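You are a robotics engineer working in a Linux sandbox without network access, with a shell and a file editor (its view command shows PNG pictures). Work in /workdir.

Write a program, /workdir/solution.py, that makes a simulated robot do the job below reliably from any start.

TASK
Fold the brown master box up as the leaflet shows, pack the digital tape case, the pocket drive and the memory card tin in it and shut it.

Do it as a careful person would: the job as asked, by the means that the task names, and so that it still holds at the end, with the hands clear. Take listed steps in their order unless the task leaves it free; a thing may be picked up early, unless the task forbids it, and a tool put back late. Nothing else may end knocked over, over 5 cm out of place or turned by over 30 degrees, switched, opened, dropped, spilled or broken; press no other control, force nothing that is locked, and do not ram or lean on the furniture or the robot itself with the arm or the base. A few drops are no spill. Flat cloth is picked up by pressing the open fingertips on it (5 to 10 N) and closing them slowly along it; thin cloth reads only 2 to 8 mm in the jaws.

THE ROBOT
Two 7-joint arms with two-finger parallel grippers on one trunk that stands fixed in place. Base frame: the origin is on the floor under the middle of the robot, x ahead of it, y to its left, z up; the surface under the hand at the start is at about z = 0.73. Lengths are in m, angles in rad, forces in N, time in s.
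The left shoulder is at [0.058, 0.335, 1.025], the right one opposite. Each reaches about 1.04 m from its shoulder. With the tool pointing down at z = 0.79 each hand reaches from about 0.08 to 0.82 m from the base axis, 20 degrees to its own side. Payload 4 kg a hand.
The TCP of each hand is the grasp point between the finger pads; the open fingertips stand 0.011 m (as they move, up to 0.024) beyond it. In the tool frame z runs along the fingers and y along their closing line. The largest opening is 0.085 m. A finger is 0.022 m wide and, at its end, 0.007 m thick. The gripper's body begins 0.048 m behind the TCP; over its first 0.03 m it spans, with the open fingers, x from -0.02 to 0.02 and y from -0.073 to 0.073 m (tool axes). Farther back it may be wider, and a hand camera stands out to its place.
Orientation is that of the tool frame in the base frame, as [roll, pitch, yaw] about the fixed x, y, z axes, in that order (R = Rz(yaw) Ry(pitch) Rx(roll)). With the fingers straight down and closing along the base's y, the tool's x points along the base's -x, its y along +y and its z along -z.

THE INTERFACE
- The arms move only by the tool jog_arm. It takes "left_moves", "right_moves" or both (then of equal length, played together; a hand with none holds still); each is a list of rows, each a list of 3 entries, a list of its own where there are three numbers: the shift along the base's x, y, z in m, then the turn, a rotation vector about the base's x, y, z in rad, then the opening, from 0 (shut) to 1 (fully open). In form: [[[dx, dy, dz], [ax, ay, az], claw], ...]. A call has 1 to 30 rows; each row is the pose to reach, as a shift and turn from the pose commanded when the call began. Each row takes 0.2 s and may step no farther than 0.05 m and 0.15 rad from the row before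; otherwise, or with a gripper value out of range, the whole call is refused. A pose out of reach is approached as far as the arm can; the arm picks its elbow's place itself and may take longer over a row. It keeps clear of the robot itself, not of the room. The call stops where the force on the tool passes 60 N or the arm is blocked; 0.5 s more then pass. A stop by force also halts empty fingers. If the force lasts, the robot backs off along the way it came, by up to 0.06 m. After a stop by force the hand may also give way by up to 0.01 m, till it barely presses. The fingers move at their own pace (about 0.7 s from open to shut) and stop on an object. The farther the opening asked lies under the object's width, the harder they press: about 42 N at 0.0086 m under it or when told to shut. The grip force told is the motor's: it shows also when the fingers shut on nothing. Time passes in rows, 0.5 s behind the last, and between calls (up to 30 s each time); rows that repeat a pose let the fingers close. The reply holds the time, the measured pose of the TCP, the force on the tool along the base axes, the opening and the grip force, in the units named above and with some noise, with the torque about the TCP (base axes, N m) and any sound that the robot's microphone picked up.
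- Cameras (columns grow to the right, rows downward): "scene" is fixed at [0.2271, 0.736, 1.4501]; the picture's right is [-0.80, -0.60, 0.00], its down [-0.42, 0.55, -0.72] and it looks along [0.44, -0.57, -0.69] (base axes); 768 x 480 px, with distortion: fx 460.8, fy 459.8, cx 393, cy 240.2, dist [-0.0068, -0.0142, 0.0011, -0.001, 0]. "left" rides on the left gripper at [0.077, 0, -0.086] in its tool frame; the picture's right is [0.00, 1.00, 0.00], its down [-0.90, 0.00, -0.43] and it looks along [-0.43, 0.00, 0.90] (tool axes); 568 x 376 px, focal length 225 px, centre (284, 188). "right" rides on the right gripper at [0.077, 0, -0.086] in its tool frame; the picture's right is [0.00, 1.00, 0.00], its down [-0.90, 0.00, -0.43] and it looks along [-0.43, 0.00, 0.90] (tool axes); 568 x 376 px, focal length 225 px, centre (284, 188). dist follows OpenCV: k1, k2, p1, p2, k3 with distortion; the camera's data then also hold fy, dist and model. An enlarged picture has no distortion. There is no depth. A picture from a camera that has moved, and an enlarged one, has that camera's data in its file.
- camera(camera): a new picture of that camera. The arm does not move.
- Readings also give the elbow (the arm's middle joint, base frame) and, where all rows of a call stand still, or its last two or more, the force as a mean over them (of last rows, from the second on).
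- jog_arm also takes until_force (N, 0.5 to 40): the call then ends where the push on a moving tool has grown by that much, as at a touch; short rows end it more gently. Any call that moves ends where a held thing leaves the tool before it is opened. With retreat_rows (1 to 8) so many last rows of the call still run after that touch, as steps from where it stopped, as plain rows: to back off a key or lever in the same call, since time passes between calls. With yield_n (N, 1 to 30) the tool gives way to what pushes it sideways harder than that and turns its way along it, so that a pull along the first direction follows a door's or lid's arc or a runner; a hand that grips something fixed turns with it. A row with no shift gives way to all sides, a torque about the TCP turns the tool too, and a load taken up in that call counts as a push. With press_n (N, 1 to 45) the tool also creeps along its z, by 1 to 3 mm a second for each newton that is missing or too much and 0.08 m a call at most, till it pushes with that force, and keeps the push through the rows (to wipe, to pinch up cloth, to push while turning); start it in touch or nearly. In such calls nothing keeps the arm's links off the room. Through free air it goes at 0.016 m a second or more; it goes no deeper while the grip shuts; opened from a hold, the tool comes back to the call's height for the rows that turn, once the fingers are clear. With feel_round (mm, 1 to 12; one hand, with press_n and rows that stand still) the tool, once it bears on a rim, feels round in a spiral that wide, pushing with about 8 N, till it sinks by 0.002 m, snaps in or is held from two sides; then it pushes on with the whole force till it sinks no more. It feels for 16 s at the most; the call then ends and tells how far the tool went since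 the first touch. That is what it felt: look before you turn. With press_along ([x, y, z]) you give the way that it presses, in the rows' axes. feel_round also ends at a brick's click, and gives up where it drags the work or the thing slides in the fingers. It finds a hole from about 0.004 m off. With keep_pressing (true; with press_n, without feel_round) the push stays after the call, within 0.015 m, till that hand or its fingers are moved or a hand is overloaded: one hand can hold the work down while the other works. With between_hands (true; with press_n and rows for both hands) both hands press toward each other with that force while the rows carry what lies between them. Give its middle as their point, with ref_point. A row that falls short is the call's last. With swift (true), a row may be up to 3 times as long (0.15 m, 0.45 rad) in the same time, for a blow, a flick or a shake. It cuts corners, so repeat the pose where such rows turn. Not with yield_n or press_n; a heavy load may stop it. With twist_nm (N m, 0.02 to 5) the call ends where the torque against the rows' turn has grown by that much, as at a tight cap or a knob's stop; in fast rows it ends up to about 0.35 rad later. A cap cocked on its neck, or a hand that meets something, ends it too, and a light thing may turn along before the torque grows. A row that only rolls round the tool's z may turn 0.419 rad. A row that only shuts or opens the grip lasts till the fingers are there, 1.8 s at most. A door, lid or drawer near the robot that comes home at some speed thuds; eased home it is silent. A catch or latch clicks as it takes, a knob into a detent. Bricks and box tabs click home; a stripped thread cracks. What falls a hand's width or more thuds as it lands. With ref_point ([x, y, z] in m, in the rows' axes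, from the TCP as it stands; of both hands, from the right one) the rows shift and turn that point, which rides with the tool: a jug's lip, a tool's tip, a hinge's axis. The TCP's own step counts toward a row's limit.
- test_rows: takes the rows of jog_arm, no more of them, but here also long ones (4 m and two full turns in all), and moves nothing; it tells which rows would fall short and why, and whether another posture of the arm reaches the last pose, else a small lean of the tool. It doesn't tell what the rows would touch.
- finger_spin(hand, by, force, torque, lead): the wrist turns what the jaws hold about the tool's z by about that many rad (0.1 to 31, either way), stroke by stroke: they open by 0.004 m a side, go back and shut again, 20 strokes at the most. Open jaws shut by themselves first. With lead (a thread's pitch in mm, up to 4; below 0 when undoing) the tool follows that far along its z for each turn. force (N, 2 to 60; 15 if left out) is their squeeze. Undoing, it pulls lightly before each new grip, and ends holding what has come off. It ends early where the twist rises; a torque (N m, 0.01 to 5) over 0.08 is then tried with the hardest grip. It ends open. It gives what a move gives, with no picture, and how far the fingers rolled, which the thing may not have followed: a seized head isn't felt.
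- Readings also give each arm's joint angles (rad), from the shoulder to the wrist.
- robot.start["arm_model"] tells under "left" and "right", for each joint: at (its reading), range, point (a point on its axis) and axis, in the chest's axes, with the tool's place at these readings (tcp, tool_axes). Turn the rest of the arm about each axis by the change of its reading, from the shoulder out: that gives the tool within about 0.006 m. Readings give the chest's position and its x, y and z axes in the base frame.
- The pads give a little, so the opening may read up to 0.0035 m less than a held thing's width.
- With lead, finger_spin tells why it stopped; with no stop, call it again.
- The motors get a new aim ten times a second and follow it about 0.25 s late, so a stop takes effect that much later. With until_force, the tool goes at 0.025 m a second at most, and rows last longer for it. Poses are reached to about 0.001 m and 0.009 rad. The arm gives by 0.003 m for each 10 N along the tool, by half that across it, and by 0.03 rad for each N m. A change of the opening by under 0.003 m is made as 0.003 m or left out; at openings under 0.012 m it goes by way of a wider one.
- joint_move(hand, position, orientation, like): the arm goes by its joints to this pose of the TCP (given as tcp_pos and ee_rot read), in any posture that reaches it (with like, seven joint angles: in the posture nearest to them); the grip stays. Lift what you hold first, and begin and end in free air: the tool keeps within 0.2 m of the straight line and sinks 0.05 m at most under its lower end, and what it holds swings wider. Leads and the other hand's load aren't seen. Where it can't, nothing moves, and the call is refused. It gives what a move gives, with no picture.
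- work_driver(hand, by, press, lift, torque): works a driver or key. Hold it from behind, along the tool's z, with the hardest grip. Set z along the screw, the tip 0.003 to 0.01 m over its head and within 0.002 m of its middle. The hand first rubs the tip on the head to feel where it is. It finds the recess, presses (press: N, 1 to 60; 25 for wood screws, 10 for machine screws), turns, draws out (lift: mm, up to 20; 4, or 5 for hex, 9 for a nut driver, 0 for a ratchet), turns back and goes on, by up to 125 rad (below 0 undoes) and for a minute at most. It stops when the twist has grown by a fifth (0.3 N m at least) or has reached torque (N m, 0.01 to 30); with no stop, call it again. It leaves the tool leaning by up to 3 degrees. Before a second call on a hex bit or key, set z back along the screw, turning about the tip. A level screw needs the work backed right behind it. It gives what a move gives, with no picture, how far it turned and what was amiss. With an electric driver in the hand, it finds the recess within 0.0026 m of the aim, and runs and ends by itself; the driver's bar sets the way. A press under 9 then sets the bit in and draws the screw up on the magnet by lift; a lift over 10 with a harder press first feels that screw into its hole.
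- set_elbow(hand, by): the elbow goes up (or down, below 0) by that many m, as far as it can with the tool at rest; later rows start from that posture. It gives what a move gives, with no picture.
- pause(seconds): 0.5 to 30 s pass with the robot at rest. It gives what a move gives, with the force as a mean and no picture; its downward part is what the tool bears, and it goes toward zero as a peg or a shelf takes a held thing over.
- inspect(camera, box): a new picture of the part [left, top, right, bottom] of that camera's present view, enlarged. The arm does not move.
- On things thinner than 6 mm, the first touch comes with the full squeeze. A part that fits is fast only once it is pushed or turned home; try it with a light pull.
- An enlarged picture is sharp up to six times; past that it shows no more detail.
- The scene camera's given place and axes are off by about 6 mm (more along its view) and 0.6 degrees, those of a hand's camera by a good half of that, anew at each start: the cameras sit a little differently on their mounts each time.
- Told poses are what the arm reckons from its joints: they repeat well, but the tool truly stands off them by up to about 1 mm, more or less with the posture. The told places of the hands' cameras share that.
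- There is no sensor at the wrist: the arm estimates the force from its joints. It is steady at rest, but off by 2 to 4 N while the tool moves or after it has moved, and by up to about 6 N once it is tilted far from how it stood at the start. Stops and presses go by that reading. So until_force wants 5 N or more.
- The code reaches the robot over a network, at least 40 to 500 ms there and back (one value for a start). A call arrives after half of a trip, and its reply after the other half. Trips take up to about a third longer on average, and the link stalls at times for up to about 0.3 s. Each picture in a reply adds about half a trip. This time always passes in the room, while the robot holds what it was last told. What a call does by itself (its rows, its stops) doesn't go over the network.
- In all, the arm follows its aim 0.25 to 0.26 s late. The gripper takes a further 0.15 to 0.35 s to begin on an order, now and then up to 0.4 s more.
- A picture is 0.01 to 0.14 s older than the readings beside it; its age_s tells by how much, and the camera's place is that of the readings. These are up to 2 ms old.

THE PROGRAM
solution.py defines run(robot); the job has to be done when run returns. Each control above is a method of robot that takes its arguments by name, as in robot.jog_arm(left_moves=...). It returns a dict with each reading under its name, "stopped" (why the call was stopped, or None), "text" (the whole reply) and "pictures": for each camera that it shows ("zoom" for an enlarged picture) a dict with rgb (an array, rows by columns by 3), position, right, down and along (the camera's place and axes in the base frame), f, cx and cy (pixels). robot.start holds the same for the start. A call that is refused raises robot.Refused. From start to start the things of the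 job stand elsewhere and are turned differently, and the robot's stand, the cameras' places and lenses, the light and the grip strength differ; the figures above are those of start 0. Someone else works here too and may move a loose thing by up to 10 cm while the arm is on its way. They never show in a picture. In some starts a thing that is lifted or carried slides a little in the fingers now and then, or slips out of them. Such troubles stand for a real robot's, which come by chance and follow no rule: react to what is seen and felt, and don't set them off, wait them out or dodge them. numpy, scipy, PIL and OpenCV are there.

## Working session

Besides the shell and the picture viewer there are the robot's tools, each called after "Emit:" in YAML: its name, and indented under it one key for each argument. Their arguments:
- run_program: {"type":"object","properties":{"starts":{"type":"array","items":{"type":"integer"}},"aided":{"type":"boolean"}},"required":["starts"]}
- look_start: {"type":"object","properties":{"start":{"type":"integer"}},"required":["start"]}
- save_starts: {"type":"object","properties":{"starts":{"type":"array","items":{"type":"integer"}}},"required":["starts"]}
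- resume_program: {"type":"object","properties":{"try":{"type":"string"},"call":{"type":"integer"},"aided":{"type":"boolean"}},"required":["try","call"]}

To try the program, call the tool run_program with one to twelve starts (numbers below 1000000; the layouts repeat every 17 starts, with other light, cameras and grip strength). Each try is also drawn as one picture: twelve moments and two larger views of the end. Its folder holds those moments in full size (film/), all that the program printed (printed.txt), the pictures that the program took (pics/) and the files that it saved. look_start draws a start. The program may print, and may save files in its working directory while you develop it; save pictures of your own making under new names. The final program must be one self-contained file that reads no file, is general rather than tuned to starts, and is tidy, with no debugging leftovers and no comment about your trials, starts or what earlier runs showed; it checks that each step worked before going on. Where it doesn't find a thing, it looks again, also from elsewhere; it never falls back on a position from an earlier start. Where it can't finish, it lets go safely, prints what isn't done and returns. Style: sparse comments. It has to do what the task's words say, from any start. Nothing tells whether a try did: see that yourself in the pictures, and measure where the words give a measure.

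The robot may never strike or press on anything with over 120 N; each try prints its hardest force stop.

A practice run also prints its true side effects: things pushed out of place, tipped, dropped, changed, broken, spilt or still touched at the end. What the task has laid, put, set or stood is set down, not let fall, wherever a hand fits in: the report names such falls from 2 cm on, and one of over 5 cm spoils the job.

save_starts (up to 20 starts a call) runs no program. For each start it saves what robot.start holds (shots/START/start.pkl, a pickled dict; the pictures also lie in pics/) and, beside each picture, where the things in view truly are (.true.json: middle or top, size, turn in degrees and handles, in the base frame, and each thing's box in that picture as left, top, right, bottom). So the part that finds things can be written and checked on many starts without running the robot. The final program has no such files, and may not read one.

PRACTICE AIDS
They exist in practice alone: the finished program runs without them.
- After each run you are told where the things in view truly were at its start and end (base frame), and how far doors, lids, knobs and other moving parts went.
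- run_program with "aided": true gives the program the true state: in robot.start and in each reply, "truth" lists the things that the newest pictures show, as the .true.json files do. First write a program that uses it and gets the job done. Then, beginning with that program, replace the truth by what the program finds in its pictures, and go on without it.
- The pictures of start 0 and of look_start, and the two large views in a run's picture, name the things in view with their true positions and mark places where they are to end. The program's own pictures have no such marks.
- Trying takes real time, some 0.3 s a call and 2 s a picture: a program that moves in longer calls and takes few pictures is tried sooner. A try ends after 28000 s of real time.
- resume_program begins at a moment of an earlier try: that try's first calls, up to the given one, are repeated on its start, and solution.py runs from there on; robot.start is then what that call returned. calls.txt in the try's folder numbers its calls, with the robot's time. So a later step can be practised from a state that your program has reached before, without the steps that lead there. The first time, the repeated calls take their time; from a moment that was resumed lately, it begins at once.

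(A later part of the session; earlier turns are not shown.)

View /workdir/v/all_scene0.png

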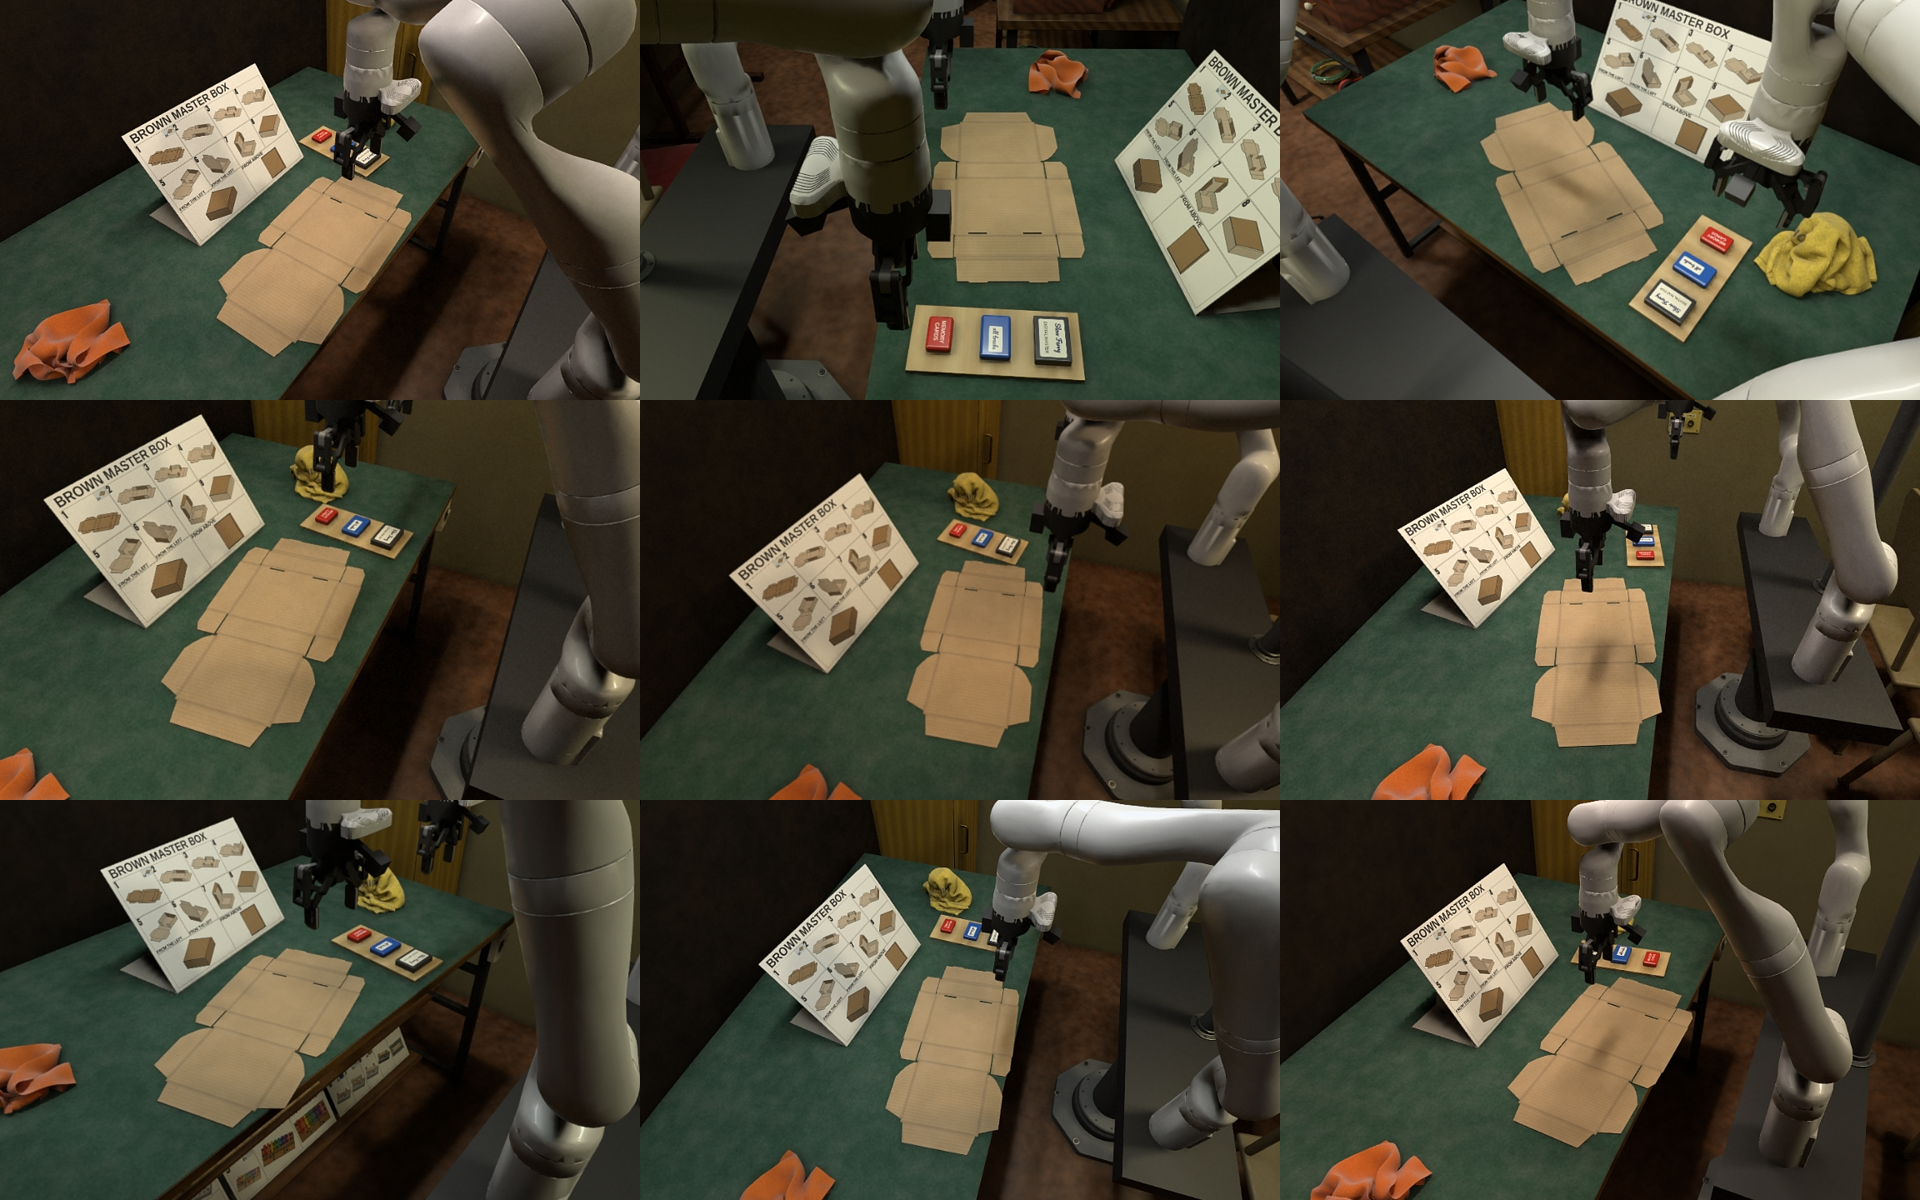

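View /workdir/v/all_scene1.png

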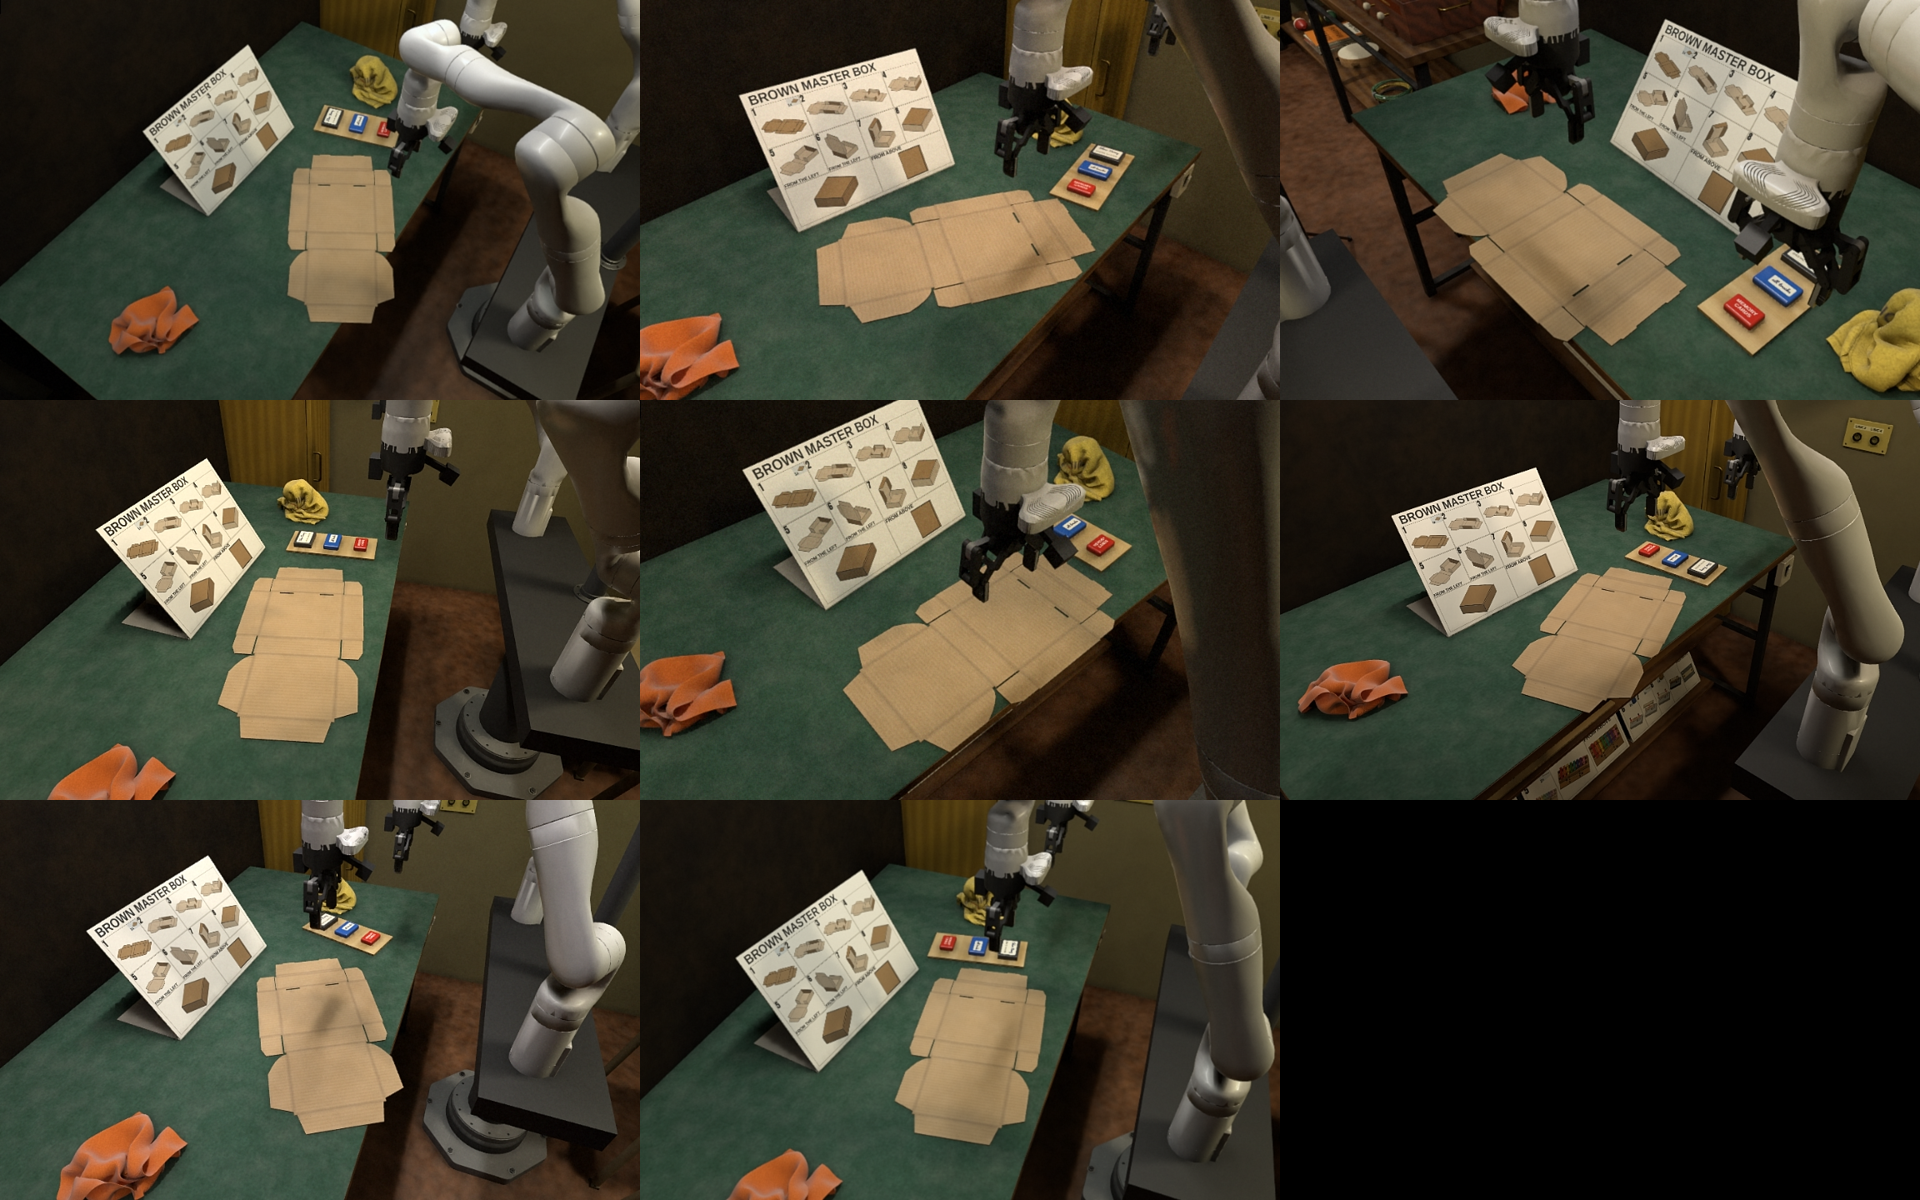

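```bash
cd /workdir; cat > solution.py <<'E'
import numpy as np
from PIL import Image
def run(robot):
    import json
    print(json.dumps(robot.start.get('truth'), indent=0)[:200])
    for t in robot.start['truth']: print(t)
    r=robot.inspect(camera='scene', box=[120,50,390,290])
    print(r['text'])
    for i,b in enumerate([[125,100,215,175],[180,85,270,160],[240,75,330,150],[290,60,380,135],[140,145,230,215],[200,135,290,205],[250,120,340,190],[300,100,390,170],[160,180,280,270],[280,150,380,230]]):
        r=robot.inspect(camera='scene', box=b)
    r=robot.inspect(camera='scene', box=[200,215,560,400])
E
```

```text
(no output)
```

Emit:
run_program:
  starts: [10]
  aided: true

```text
start 10: the program ran to its end; ended at 5 s after 12 calls; force stops 0; side effects: none; picture: runs/002_start10/film.png
truly, at the start (base frame, m): brown master box middle [0.601, 0.247, 0.731], turned -31.0 degrees; digital tape case middle [0.573, -0.197, 0.747], turned -171.0 degrees; brown master box inside top [0.602, 0.249, 0.733], turned -31.0 degrees; pocket drive middle [0.56, -0.11, 0.747], turned -171.0 degrees; memory card tin middle [0.546, -0.023, 0.747], turned -171.0 degrees; brown master box left side middle [0.496, 0.312, 0.731], turned to 0.0 degrees (shut 90.0, open 0.0); brown master box left front ear middle [0.437, 0.216, 0.731], turned to -0.0 degrees (shut 90.0, open 0.0); brown master box front wall middle [0.542, 0.151, 0.731], turned to -0.0 degrees (shut 90.0, open 0.0); brown master box wall top middle [0.526, 0.125, 0.731], turned to -0.0 degrees (shut 90.0, open 0.0); brown master box left back ear middle [0.555, 0.408, 0.731], turned to 0.0 degrees (shut 90.0, open 0.0); brown master box inner wall middle [0.511, 0.1, 0.731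], turned to -0.0 degrees (shut 90.0, open 0.0); brown master box back wall middle [0.66, 0.344, 0.731], turned to -0.0 degrees (shut 90.0, open 0.0); brown master box right side middle [0.706, 0.183, 0.731], turned to 0.0 degrees (shut 90.0, open 0.0); brown master box right front ear middle [0.647, 0.087, 0.731], turned to -0.0 degrees (shut 90.0, open 0.0); masters board middle [0.56, -0.11, 0.734], turned -171.0 degrees; brown master box right back ear middle [0.765, 0.279, 0.731], turned to 0.0 degrees (shut 90.0, open 0.0)
truly, at the end (base frame, m): brown master box middle [0.601, 0.247, 0.731], turned -31.0 degrees; digital tape case middle [0.573, -0.197, 0.747], turned -171.0 degrees; brown master box inside top [0.602, 0.249, 0.733], turned -31.0 degrees; pocket drive middle [0.56, -0.11, 0.747], turned -171.0 degrees; memory card tin middle [0.546, -0.023, 0.747], turned -171.0 degrees; brown master box left side middle [0.496, 0.312, 0.731], turned to 0.0 degrees (shut 90.0, open 0.0); brown master box left front ear middle [0.437, 0.216, 0.731], turned to -0.0 degrees (shut 90.0, open 0.0); brown master box front wall middle [0.542, 0.151, 0.731], turned to -0.0 degrees (shut 90.0, open 0.0); brown master box wall top middle [0.526, 0.125, 0.731], turned to -0.0 degrees (shut 90.0, open 0.0); brown master box left back ear middle [0.555, 0.408, 0.731], turned to 0.0 degrees (shut 90.0, open 0.0); brown master box inner wall middle [0.511, 0.1, 0.731], turned to -0.0 degrees (shut 90.0, open 0.0); brown master box back wall middle [0.66, 0.344, 0.731], turned to -0.0 degrees (shut 90.0, open 0.0); brown master box right side middle [0.706, 0.183, 0.731], turned to 0.0 degrees (shut 90.0, open 0.0); brown master box right front ear middle [0.647, 0.087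, 0.731], turned to -0.0 degrees (shut 90.0, open 0.0); masters board middle [0.56, -0.11, 0.734], turned -171.0 degrees; brown master box right back ear middle [0.765, 0.279, 0.731], turned to 0.0 degrees (shut 90.0, open 0.0)
truly, parts that move: brown master box left side turns from 90 (shut) to 0 (open) degrees: 0 at the start, 0 to 0 on the way, 0 at the end; brown master box left front ear turns from 90 (shut) to 0 (open) degrees: -0 at the start, -0 to -0 on the way, -0 at the end; brown master box front wall turns from 90 (shut) to 0 (open) degrees: -0 at the start, -0 to -0 on the way, -0 at the end; brown master box wall top turns from 90 (shut) to 0 (open) degrees: -0 at the start, -0 to -0 on the way, -0 at the end; brown master box left back ear turns from 90 (shut) to 0 (open) degrees: 0 at the start, 0 to 0 on the way, 0 at the end; brown master box inner wall turns from 90 (shut) to 0 (open) degrees: -0 at the start, -0 to -0 on the way, -0 at the end; brown master box back wall turns from 90 (shut) to 0 (open) degrees: -0 at the start, -0 to -0 on the way, -0 at the end; brown master box right side turns from 90 (shut) to 0 (open) degrees: 0 at the start, 0 to 0 on the way, 0 at the end
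': [0.076, 0.048, 0.016], 'yaw': -171.0, 'tilt': 0, 'foot_top_z': [0.739, 0.755]}
{'name': 'memory card tin', 'centre': [0.546, -0.023, 0.747], 'size': [0.06, 0.04, 0.016], 'yaw': -171.0, 'tilt': 0, 'foot_top_z': [0.739, 0.755]}
{'name': 'brown master box left side', 'centre': [0.496, 0.312, 0.731], 'moves': 'turns', 'axis': [0.52, 0.85, 0.0], 'pivot': [0.519, 0.298, 0.731], 'now': 0.0, 'shut_open': [90.0, 0.0]}
{'name': 'brown master box left front ear', 'centre': [0.437, 0.216, 0.731], 'handles': [[0.435, 0.191, 0.731]], 'moves': 'turns', 'axis': [-0.85, 0.52, 0.0], 'pivot': [0.452, 0.241, 0.731], 'now': -0.0, 'shut_open': [90.0, 0.0]}
{'name': 'brown master box front wall', 'centre': [0.542, 0.151, 0.731], 'moves': 'turns', 'axis': [-0.85, 0.52, 0.0], 'pivot': [0.556, 0.173, 0.731], 'now': -0.0, 'shut_open': [90.0, 0.0]}
{'name': 'brown master box wall top', 'centre': [0.526, 0.125, 0.731], 'moves': 'turns', 'axis': [-0.85, 0.52, 0.0], 'pivot': [0.528, 0.128, 0.731], 'now': -0.0, 'shut_open': [90.0, 0.0]}
{'name': 'brown master box left back ear', 'centre': [0.555, 0.408, 0.731], 'handles': [[0.576, 0.421, 0.731]], 'moves': 'turns', 'axis': [0.85, -0.52, 0.0], 'pivot': [0.539, 0.383, 0.731], 'now': 0.0, 'shut_open': [90.0, 0.0]}
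{'name': 'brown master box inner wall', 'centre': [0.511, 0.1, 0.731], 'handles': [[0.502, 0.085, 0.731]], 'moves': 'turns', 'axis': [-0.85, 0.52, 0.0], 'pivot': [0.525, 0.122, 0.731], 'now': -0.0, 'shut_open': [90.0, 0.0]}
{'name': 'brown master box back wall', 'centre': [0.66, 0.344, 0.731], 'moves': 'turns', 'axis': [0.85, -0.52, 0.0], 'pivot': [0.646, 0.321, 0.731], 'now': -0.0, 'shut_open': [90.0, 0.0]}
{'name': 'brown master box right side', 'centre': [0.706, 0.183, 0.731], 'moves': 'turns', 'axis': [-0.52, -0.85, 0.0], 'pivot': [0.683, 0.197, 0.731], 'now': 0.0, 'shut_open': [90.0, 0.0]}
{'name': 'brown master box right front ear', 'centre': [0.647, 0.087, 0.731], 'handles': [[0.632, 0.07, 0.731]], 'moves': 'turns', 'axis': [-0.85, 0.52, 0.0], 'pivot': [0.663, 0.112, 0.731], 'now': -0.0, 'shut_open': [90.0, 0.0]}
{'name': 'masters board', 'centre': [0.56, -0.11, 0.734], 'size': [0.12, 0.27, 0.009], 'yaw': -171.0, 'tilt': 0, 'foot_top_z': [0.73, 0.739]}
{'name': 'brown master box right back ear', 'centre': [0.765, 0.279, 0.731], 'handles': [[0.773, 0.301, 0.731]], 'moves': 'turns', 'axis': [0.85, -0.52, 0.0], 'pivot': [0.75, 0.254, 0.731], 'now': 0.0, 'shut_open': [90.0, 0.0]}
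1.99 times; it has an f, cx and cy of its own
```

```bash
cd /workdir; ls -R runs; cat runs/002_start10/calls.txt; tail -30 runs/002_start10/printed.txt
```

```text
runs:
002_start10

runs/002_start10:
calls.txt
film
film.png
pics
printed.txt
solution.py

runs/002_start10/film:
00_0s.png
01_0s.png
02_0s.png
03_0s.png
04_0s.png
05_0s.png
06_5s.png
07_5s.png
08_5s.png
09_5s.png
10_5s.png
11_5s.png

runs/002_start10/pics:
000_left.json
000_left.png
000_right.json
000_right.png
000_scene.json
000_scene.png
001_zoom.json
001_zoom.png
002_zoom.json
002_zoom.png
003_zoom.json
003_zoom.png
004_zoom.json
004_zoom.png
005_zoom.json
005_zoom.png
006_zoom.json
006_zoom.png
007_zoom.json
007_zoom.png
008_zoom.json
008_zoom.png
009_zoom.json
009_zoom.png
010_zoom.json
010_zoom.png
011_zoom.json
011_zoom.png
012_zoom.json
012_zoom.png
1 0.2 s inspect
2 0.6 s inspect
3 1.0 s inspect
4 1.4 s inspect
5 1.8 s inspect
6 2.2 s inspect
7 2.6 s inspect
8 3.0 s inspect
9 3.4 s inspect
10 3.8 s inspect
11 4.2 s inspect
12 4.6 s inspect
0.173,
0.003
],
"yaw": -31.0,
"tilt": 0,
"foot_top_z": [
0.73,
0.733
]
},
{
"name": "digital tape case",
"centre": [
{'name': 'brown master box', 'centre': [0.601, 0.247, 0.731], 'size': [0.193, 0.173, 0.003], 'yaw': -31.0, 'tilt': 0, 'foot_top_z': [0.73, 0.733]}
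{'name': 'digital tape case', 'centre': [0.573, -0.197, 0.747], 'size': [0.08, 0.056, 0.016], 'yaw': -171.0, 'tilt': 0, 'foot_top_z': [0.739, 0.755]}
{'name': 'brown master box inside', 'top': [0.602, 0.249, 0.733], 'size': [0.166, 0.136], 'yaw': -31.0}
{'name': 'pocket drive', 'centre': [0.56, -0.11, 0.747], 'size': [0.076, 0.048, 0.016], 'yaw': -171.0, 'tilt': 0, 'foot_top_z': [0.739, 0.755]}
{'name': 'memory card tin', 'centre': [0.546, -0.023, 0.747], 'size': [0.06, 0.04, 0.016], 'yaw': -171.0, 'tilt': 0, 'foot_top_z': [0.739, 0.755]}
{'name': 'brown master box left side', 'centre': [0.496, 0.312, 0.731], 'moves': 'turns', 'axis': [0.52, 0.85, 0.0], 'pivot': [0.519, 0.298, 0.731], 'now': 0.0, 'shut_open': [90.0, 0.0]}
{'name': 'brown master box left front ear', 'centre': [0.437, 0.216, 0.731], 'handles': [[0.435, 0.191, 0.731]], 'moves': 'turns', 'axis': [-0.85, 0.52, 0.0], 'pivot': [0.452, 0.241, 0.731], 'now': -0.0, 'shut_open': [90.0, 0.0]}
{'name': 'brown master box front wall', 'centre': [0.542, 0.151, 0.731], 'moves': 'turns', 'axis': [-0.85, 0.52, 0.0], 'pivot': [0.556, 0.173, 0.731], 'now': -0.0, 'shut_open': [90.0, 0.0]}
{'name': 'brown master box wall top', 'centre': [0.526, 0.125, 0.731], 'moves': 'turns', 'axis': [-0.85, 0.52, 0.0], 'pivot': [0.528, 0.128, 0.731], 'now': -0.0, 'shut_open': [90.0, 0.0]}
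{'name': 'brown master box left back ear', 'centre': [0.555, 0.408, 0.731], 'handles': [[0.576, 0.421, 0.731]], 'moves': 'turns', 'axis': [0.85, -0.52, 0.0], 'pivot': [0.539, 0.383, 0.731], 'now': 0.0, 'shut_open': [90.0, 0.0]}
{'name': 'brown master box inner wall', 'centre': [0.511, 0.1, 0.731], 'handles': [[0.502, 0.085, 0.731]], 'moves': 'turns', 'axis': [-0.85, 0.52, 0.0], 'pivot': [0.525, 0.122, 0.731], 'now': -0.0, 'shut_open': [90.0, 0.0]}
{'name': 'brown master box back wall', 'centre': [0.66, 0.344, 0.731], 'moves': 'turns', 'axis': [0.85, -0.52, 0.0], 'pivot': [0.646, 0.321, 0.731], 'now': -0.0, 'shut_open': [90.0, 0.0]}
{'name': 'brown master box right side', 'centre': [0.706, 0.183, 0.731], 'moves': 'turns', 'axis': [-0.52, -0.85, 0.0], 'pivot': [0.683, 0.197, 0.731], 'now': 0.0, 'shut_open': [90.0, 0.0]}
{'name': 'brown master box right front ear', 'centre': [0.647, 0.087, 0.731], 'handles': [[0.632, 0.07, 0.731]], 'moves': 'turns', 'axis': [-0.85, 0.52, 0.0], 'pivot': [0.663, 0.112, 0.731], 'now': -0.0, 'shut_open': [90.0, 0.0]}
{'name': 'masters board', 'centre': [0.56, -0.11, 0.734], 'size': [0.12, 0.27, 0.009], 'yaw': -171.0, 'tilt': 0, 'foot_top_z': [0.73, 0.739]}
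{'name': 'brown master box right back ear', 'centre': [0.765, 0.279, 0.731], 'handles': [[0.773, 0.301, 0.731]], 'moves': 'turns', 'axis': [0.85, -0.52, 0.0], 'pivot': [0.75, 0.254, 0.731], 'now': 0.0, 'shut_open': [90.0, 0.0]}
1.99 times; it has an f, cx and cy of its own
```

View /workdir/runs/002_start10/pics/001_zoom.png

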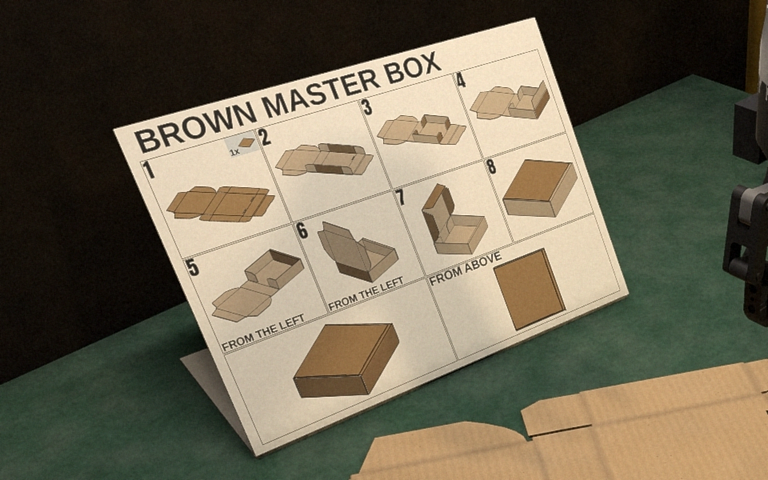

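```bash
cd /workdir; python3 -c "
from PIL import Image
ims=[Image.open(f'runs/002_start10/pics/{i:03d}_zoom.png') for i in range(2,10)]
print([i.size for i in ims])
m=Image.new('RGB',(480*4,400*2))
for j,im in enumerate(ims): m.paste(im.resize((480,400)),((j%4)*480,(j//4)*400))
m.save('v/leaf.png')"
```

```text
[(768, 480), (768, 480), (768, 480), (768, 480), (768, 480), (768, 480), (768, 480), (768, 480)]
```

View /workdir/v/leaf.png

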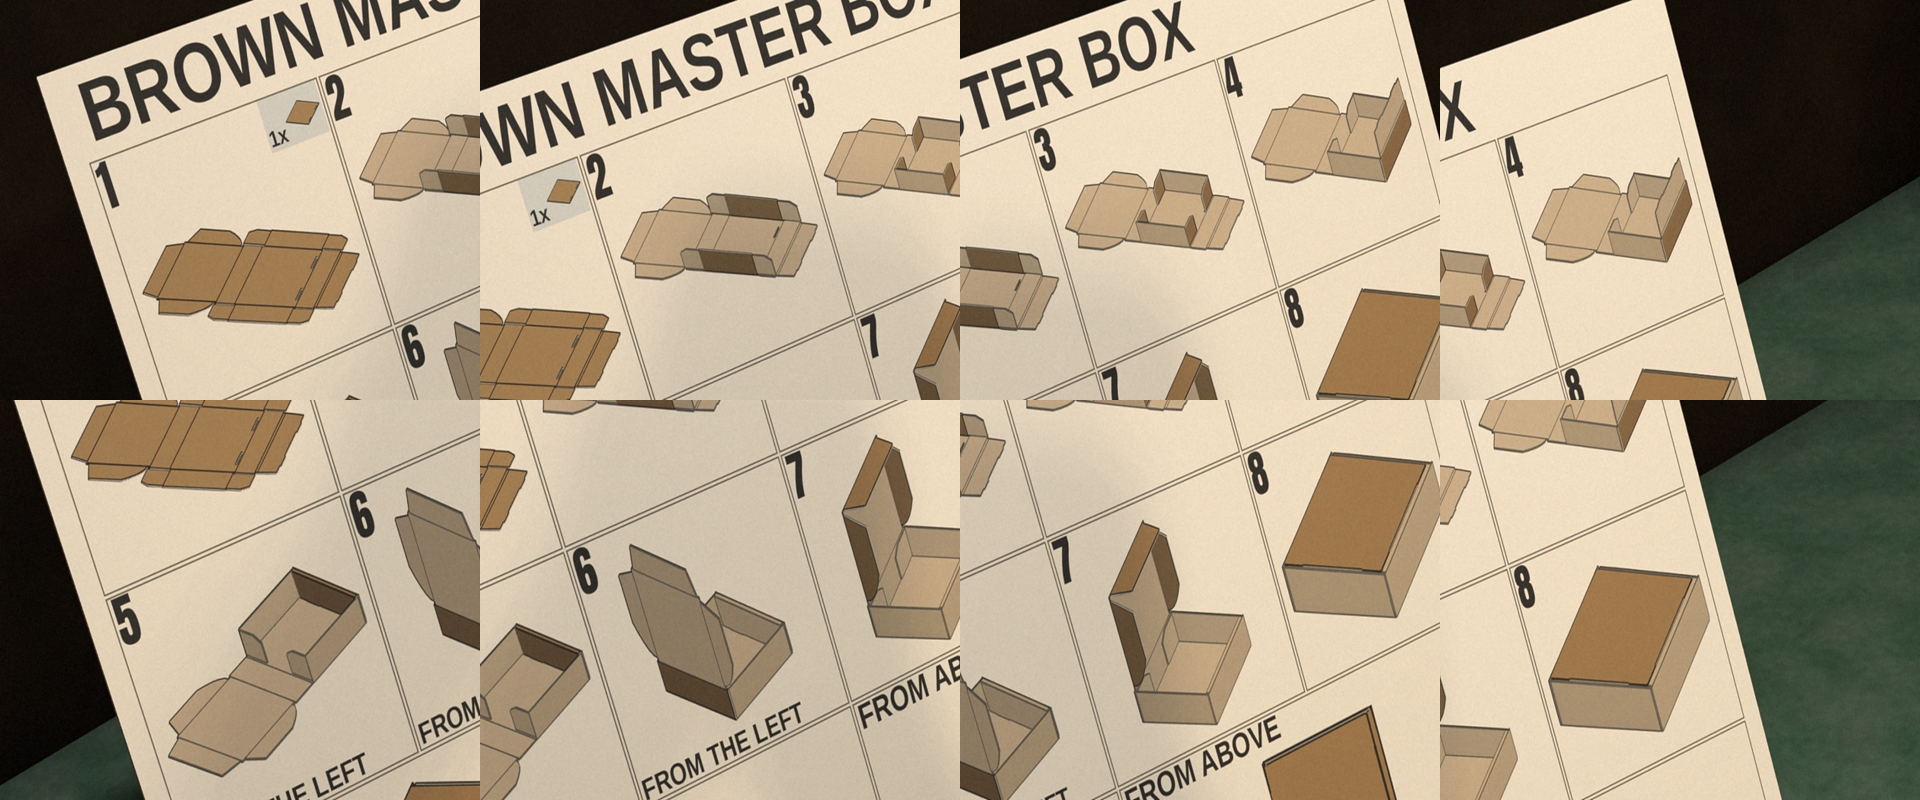

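View /workdir/runs/002_start10/pics/012_zoom.png

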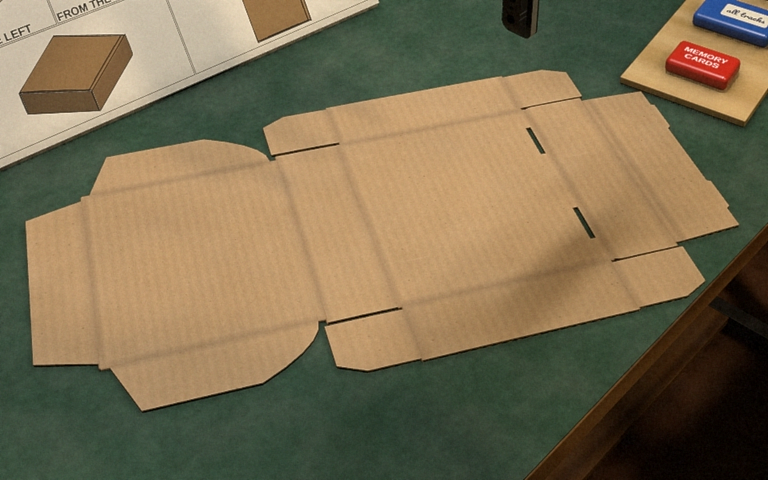

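```bash
cd /workdir; python3 -c "import numpy, scipy, cv2, PIL; print(numpy.__version__, scipy.__version__, cv2.__version__, PIL.__version__)"; python3 -c "import matplotlib" ; which gcc g++ cc; mkdir -p dev; cat > dev/lib0.py <<'E'
import numpy as np, cv2, time, json
from scipy.spatial.transform import Rotation as Rot
np.set_printoptions(precision=4, suppress=True, linewidth=160)
EX,EY,EZ=np.eye(3)
DOWN=np.diag([-1.,1.,-1.])
def rv(v): return Rot.from_rotvec(v).as_matrix()
def rlog(R): return Rot.from_matrix(R).as_rotvec()
def rx(d): return rv(EX*np.radians(d))
def ry(d): return rv(EY*np.radians(d))
def rz(d): return rv(EZ*np.radians(d))
class Arms:
    def __init__(s,robot):
        s.robot=robot; s.r=robot.start; s.cmd={}
        for h in ('left','right'):
            p,R=s.meas(h); s.cmd[h]=[p,R,float(np.clip(s.r[h+'_gripper_width']/0.085,0,1))]
    def meas(s,h):
        return np.array(s.r[h+'_tcp_pos']),Rot.from_euler('xyz',s.r[h+'_ee_rot']).as_matrix()
    def force(s,h): return np.array(s.r[h+'_force'])
    def go(s,left=None,right=None,step=0.045,astep=0.14,hold=0,**kw):
        paths={h:w for h,w in (('left',left),('right',right)) if w}
        n=max(len(w) for w in paths.values())
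        rows={h:[] for h in paths}; cur={h:list(s.cmd[h]) for h in paths}
        for i in range(n):
            tg={}
            for h,w in paths.items():
                t=w[min(i,len(w)-1)]
                tg[h]=[np.array(t[0],float) if t[0] is not None else cur[h][0], t[1] if t[1] is not None else cur[h][1], t[2] if len(t)>2 and t[2] is not None else cur[h][2]]
            k=max(1,*[int(np.ceil(max(np.linalg.norm(tg[h][0]-cur[h][0])/step,np.linalg.norm(rlog(tg[h][1]@cur[h][1].T))/astep)-1e-6)) for h in paths])
            for h in paths:
                w=rlog(tg[h][1]@cur[h][1].T)
                for j in range(1,k+1):
                    f=j/k
                    rows[h].append([cur[h][0]+(tg[h][0]-cur[h][0])*f, rv(w*f)@cur[h][1], cur[h][2]+(tg[h][2]-cur[h][2])*f])
                cur[h]=tg[h]
        for h in paths: rows[h]+=[rows[h][-1]]*hold
        N=len(next(iter(rows.values()))); i=0
        while i<N:
            m=min(30,N-i)
            for h in paths:
                for j in range(m):
                    if np.linalg.norm(rlog(rows[h][i+j][1]@s.cmd[h][1].T))>2.8: m=j; break
            a={h+'_moves':[[(p-s.cmd[h][0]).tolist(),rlog(R@s.cmd[h][1].T).tolist(),float(np.clip(g,0,1))] for p,R,g in rows[h][i:i+m]] for h in paths}
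            s.r=s.robot.jog_arm(**a,**kw)
            for h in paths: s.cmd[h]=list(rows[h][i+m-1])
            if s.r['stopped']:
                print('STOPPED',s.r['stopped'])
                for h in paths: s.cmd[h][:2]=s.meas(h)
                return False
            i+=m
        return True
    def show(s,tag=''):
        o=[]
        for h in ('left','right'):
            p,R=s.meas(h)
            o.append(f"{h[0]} p={p} e={(p-s.cmd[h][0])*1000} ea={np.degrees(np.linalg.norm(rlog(R@s.cmd[h][1].T))):.1f} F={s.force(h)} w={s.r[h+'_gripper_width']}")
        print(tag,'t',s.r['time_s'],' | '.join(o))
def things(r): return {t['name'].replace('brown master box ',''):t for t in r.get('truth',[])}
E
cat > dev/e1.py <<'E'
def run(robot):
    A=Arms(robot)
    T=things(robot.start)
    b=T['brown master box']; c=np.array(b['centre']); c[2]=0.73; B=rz(b['yaw'])
    # camera straight down
    R=B@ry(25.5)@DOWN
    cam=np.array([0.077,0,-0.086])
    t0=time.time()
    A.go(left=[(c+B@[0,0.08,0.42]-R@cam,R,1)])
    print(time.time()-t0, A.r.keys(), A.r['pictures'].keys()); print(A.r['text']); A.show()
    r=robot.camera(camera='left'); print(r.keys(), r['text']); print(things(r).keys())
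    for yy in (-0.12,0.0,0.12,0.24):
        A.go(left=[(c+B@[0,yy,0.36]-R@cam,R,1)],hold=1)
        for bx in ([184,70,384,202],[184,174,384,306]):
            robot.inspect(camera='left',box=bx)
    R=B@DOWN
    A.go(left=[(c+[0,0,0.06],R,0)],hold=3); A.show()
    A.go(left=[(c+[0,0,0.01],R,0)],until_force=6); A.show(); print(A.r['text'])
    A.r=robot.pause(seconds=1); A.show()
    robot.camera(camera='scene')
    A.go(left=[(c+[0,0,0.05],R,0)]); A.show()
    A.go(left=[(c+[0,0,0.05],R,1)],hold=3); A.show()
    A.go(left=[(c+[0,0,0.0],R,1)],until_force=6); A.show(); print(A.r['text'])
    A.r=robot.pause(seconds=1); A.show()
    robot.camera(camera='scene')
    A.go(left=[(c+[0,0,0.05],R,1)]); A.show()
E
cat dev/lib0.py dev/e1.py > solution.py
```

```text
2.3.5 1.16.1 4.12.0 12.3.0Traceback (most recent call last):
  File "<string>", line 1, in <module>
    import matplotlib
ModuleNotFoundError: No module named 'matplotlib'
which: no gcc in (/usr/local/sbin:/usr/local/bin:/usr/sbin:/usr/bin:/sbin:/bin)
which: no g++ in (/usr/local/sbin:/usr/local/bin:/usr/sbin:/usr/bin:/sbin:/bin)
which: no cc in (/usr/local/sbin:/usr/local/bin:/usr/sbin:/usr/bin:/sbin:/bin)
```

Emit:
run_program:
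  starts: [1]
  aided: true

```text
start 1: the program ran to its end; ended at 29 s after 24 calls; force stops 0; side effects: none; picture: runs/003_start1/film.png
truly, at the start (base frame, m): brown master box middle [0.62, 0.192, 0.731], turned 1.0 degrees; digital tape case middle [0.686, -0.133, 0.747], turned -92.0 degrees; brown master box inside top [0.62, 0.193, 0.733], turned 1.0 degrees; pocket drive middle [0.598, -0.129, 0.747], turned -92.0 degrees; memory card tin middle [0.51, -0.125, 0.747], turned -92.0 degrees; brown master box left side middle [0.497, 0.189, 0.731], turned to 0.0 degrees (shut 90.0, open 0.0); brown master box left back ear middle [0.495, 0.302, 0.731], turned to 0.0 degrees (shut 90.0, open 0.0); brown master box left front ear middle [0.499, 0.077, 0.731], turned to -0.0 degrees (shut 90.0, open 0.0); brown master box back wall middle [0.618, 0.305, 0.731], turned to -0.0 degrees (shut 90.0, open 0.0); brown master box front wall middle [0.622, 0.078, 0.731], turned to -0.0 degrees (shut 90.0, open 0.0); masters board middle [0.598, -0.129, 0.734], turned -92.0 degrees; brown master box wall top middle [0.623, 0.049, 0.731], turned to -0.0 degrees (shut 90.0, open 0.0); brown master box left lid wing middle [0.504, 0.414, 0.731], turned to 0.0 degrees (shut 90.0, open 0.0); brown master box inner wall middle [0.623, 0.019, 0.731], turned to -0.0 degrees (shut 90.0, open 0.0); brown master box right side middle [0.743, 0.194, 0.731], turned to 0.0 degrees (shut 90.0, open 0.0); brown master box lid middle [0.616, 0.413, 0.731], turned to 0.0 degrees (shut 90.0, open 0.0)
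truly, at the end (base frame, m): brown master box middle [0.621, 0.192, 0.732], turned 1.0 degrees; digital tape case middle [0.686, -0.133, 0.747], turned -92.0 degrees; brown master box inside top [0.62, 0.193, 0.733], turned 1.0 degrees; pocket drive middle [0.598, -0.129, 0.747], turned -92.0 degrees; memory card tin middle [0.51, -0.125, 0.747], turned -92.0 degrees; brown master box front wall middle [0.623, 0.078, 0.732], turned to 0.0 degrees (shut 90.0, open 0.0); brown master box back wall middle [0.618, 0.305, 0.731], turned to -0.0 degrees (shut 90.0, open 0.0); brown master box left side middle [0.497, 0.189, 0.732], turned to 0.0 degrees (shut 90.0, open 0.0); brown master box right side middle [0.744, 0.194, 0.732], turned to 0.0 degrees (shut 90.0, open 0.0); brown master box wall top middle [0.623, 0.048, 0.732], turned to -0.0 degrees (shut 90.0, open 0.0); brown master box left front ear middle [0.5, 0.077, 0.732], turned to 0.0 degrees (shut 90.0, open 0.0); brown master box right front ear middle [0.746, 0.081, 0.732], turned to 0.0 degrees (shut 90.0, open 0.0); brown master box left back ear middle [0.495, 0.302, 0.732], turned to 0.0 degrees (shut 90.0, open 0.0); brown master box right back ear middle [0.741, 0.306, 0.732], turned to 0.0 degrees (shut 90.0, open 0.0); brown master box inner wall middle [0.624, 0.019, 0.732], turned to -0.0 degrees (shut 90.0, open 0.0); brown master box lid middle [0.616, 0.413, 0.731], turned to 0.0 degrees (shut 90.0, open 0.0)
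truly, parts that move: brown master box left side turns from 90 (shut) to 0 (open) degrees: 0 at the start, 0 to 0 on the way, 0 at the end; brown master box left back ear turns from 90 (shut) to 0 (open) degrees: 0 at the start, 0 to 0 on the way, 0 at the end; brown master box left front ear turns from 90 (shut) to 0 (open) degrees: -0 at the start, -0 to -0 on the way, 0 at the end; brown master box back wall turns from 90 (shut) to 0 (open) degrees: -0 at the start, -0 to -0 on the way, -0 at the end; brown master box front wall turns from 90 (shut) to 0 (open) degrees: -0 at the start, -0 to -0 on the way, 0 at the end; brown master box wall top turns from 90 (shut) to 0 (open) degrees: -0 at the start, -0 to -0 on the way, -0 at the end; brown master box left lid wing turns from 90 (shut) to 0 (open) degrees: 0 at the start, 0 to 0 on the way, 0 at the end; brown master box inner wall turns from 90 (shut) to 0 (open) degrees: -0 at the start, -0 to -0 on the way, -0 at the end
911, 1.515, 0.389, 1.332, 2.567]
right_elbow: [0.235, -0.407, 1.3992]
left joints allow a turn about the tool's z of: [1.047, -6.283]
chest position: [-0.0001, 0.0, 1.0248]
chest axes: [[1.0, 0.0, 0.0], [0.0, 1.0, 0.0], [0.0, 0.0, 1.0]]
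stopped in row 2 (left hand): the force on the tool changed by as much as was asked; the commanded pose now lies on the row's line, as far along as the tool got
 t 19.4 l p=[0.575  0.2112 0.7578] e=[0.2 0.1 0.1] ea=0.1 F=[ 1.5 -0.6  2.6] w=0.0 | r p=[ 0.4894 -0.2365  1.0181] e=[0. 0. 0.] ea=0.0 F=[-0.6 -0.8  0.1] w=0.0852
 t 20.9 l p=[0.6206 0.1933 0.7802] e=[0.6 1.3 0.2] ea=0.3 F=[-0.2  0.   0.3] w=0.0 | r p=[ 0.4894 -0.2364  1.0181] e=[0.  0.1 0. ] ea=0.1 F=[-0.5 -0.7  0.1] w=0.0852
 t 23.2 l p=[0.6207 0.1928 0.7804] e=[0.7 0.8 0.4] ea=0.2 F=[0.4 0.9 1. ] w=0.0848 | r p=[ 0.4894 -0.2365  1.0181] e=[0. 0. 0.] ea=0.0 F=[-0.7 -0.7  0.1] w=0.0852
STOPPED stopped in row 2 (left hand): the force on the tool changed by as much as was asked; the commanded pose now lies on the row's line, as far along as the tool got
 t 25.7 l p=[0.6202 0.1929 0.7437] e=[0. 0. 0.] ea=0.0 F=[0.6 0.4 2.6] w=0.0852 | r p=[ 0.4894 -0.2365  1.0181] e=[0. 0. 0.] ea=0.0 F=[-0.5 -1.1  0.2] w=0.0852
time_s: 25.7
left_tcp_pos: [0.6202, 0.1929, 0.7437]
left_ee_rot: [-3.142, 0.0, -3.128]
left_force: [0.6, 0.4, 2.6]
left_ft_torque: [-0.15, -0.04, 0.01]
left_gripper_width: 0.0852
left_grasp_force: 0.0
left_joint angles: [-0.127, 1.112, -0.759, 1.332, 0.813, 1.016, 2.349]
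left_elbow: [0.431, 0.3849, 1.2151]
right_tcp_pos: [0.4894, -0.2365, 1.0181]
right_ee_rot: [-3.141, 0.0, 3.141]
right_force: [-0.5, -1.1, 0.2]
right_ft_torque: [0.16, -0.13, -0.13]
right_gripper_width: 0.0852
right_grasp_force: 0.0
right_joint angles: [-0.375, 0.485, -0.911, 1.515, 0.389, 1.332, 2.567]
right_elbow: [0.2349, -0.4071, 1.3988]
left joints allow a turn about the tool's z of: [0.873, -6.283]
chest position: [-0.0001, 0.0, 1.0248]
chest axes: [[1.0, 0.0, 0.0], [0.0, 1.0, 0.0], [0.0, 0.0, 1.0]]
stopped in row 2 (left hand): the force on the tool changed by as much as was asked; the commanded pose now lies on the row's line, as far along as the tool got
 t 27.4 l p=[0.6204 0.1928 0.7438] e=[ 0.2 -0.1  0.1] ea=0.1 F=[0.6 0.2 2.1] w=0.0848 | r p=[ 0.4894 -0.2365  1.0181] e=[0. 0. 0.] ea=0.0 F=[-0.6 -1.1  0.2] w=0.0852
 t 28.7 l p=[0.6199 0.1916 0.7804] e=[-0.1 -0.4  0.4] ea=0.6 F=[ 0.5 -0.1  1.2] w=0.0848 | r p=[ 0.4895 -0.2365  1.0181] e=[0.1 0.  0. ] ea=0.0 F=[-0.8 -1.4  0.2] w=0.0852
```

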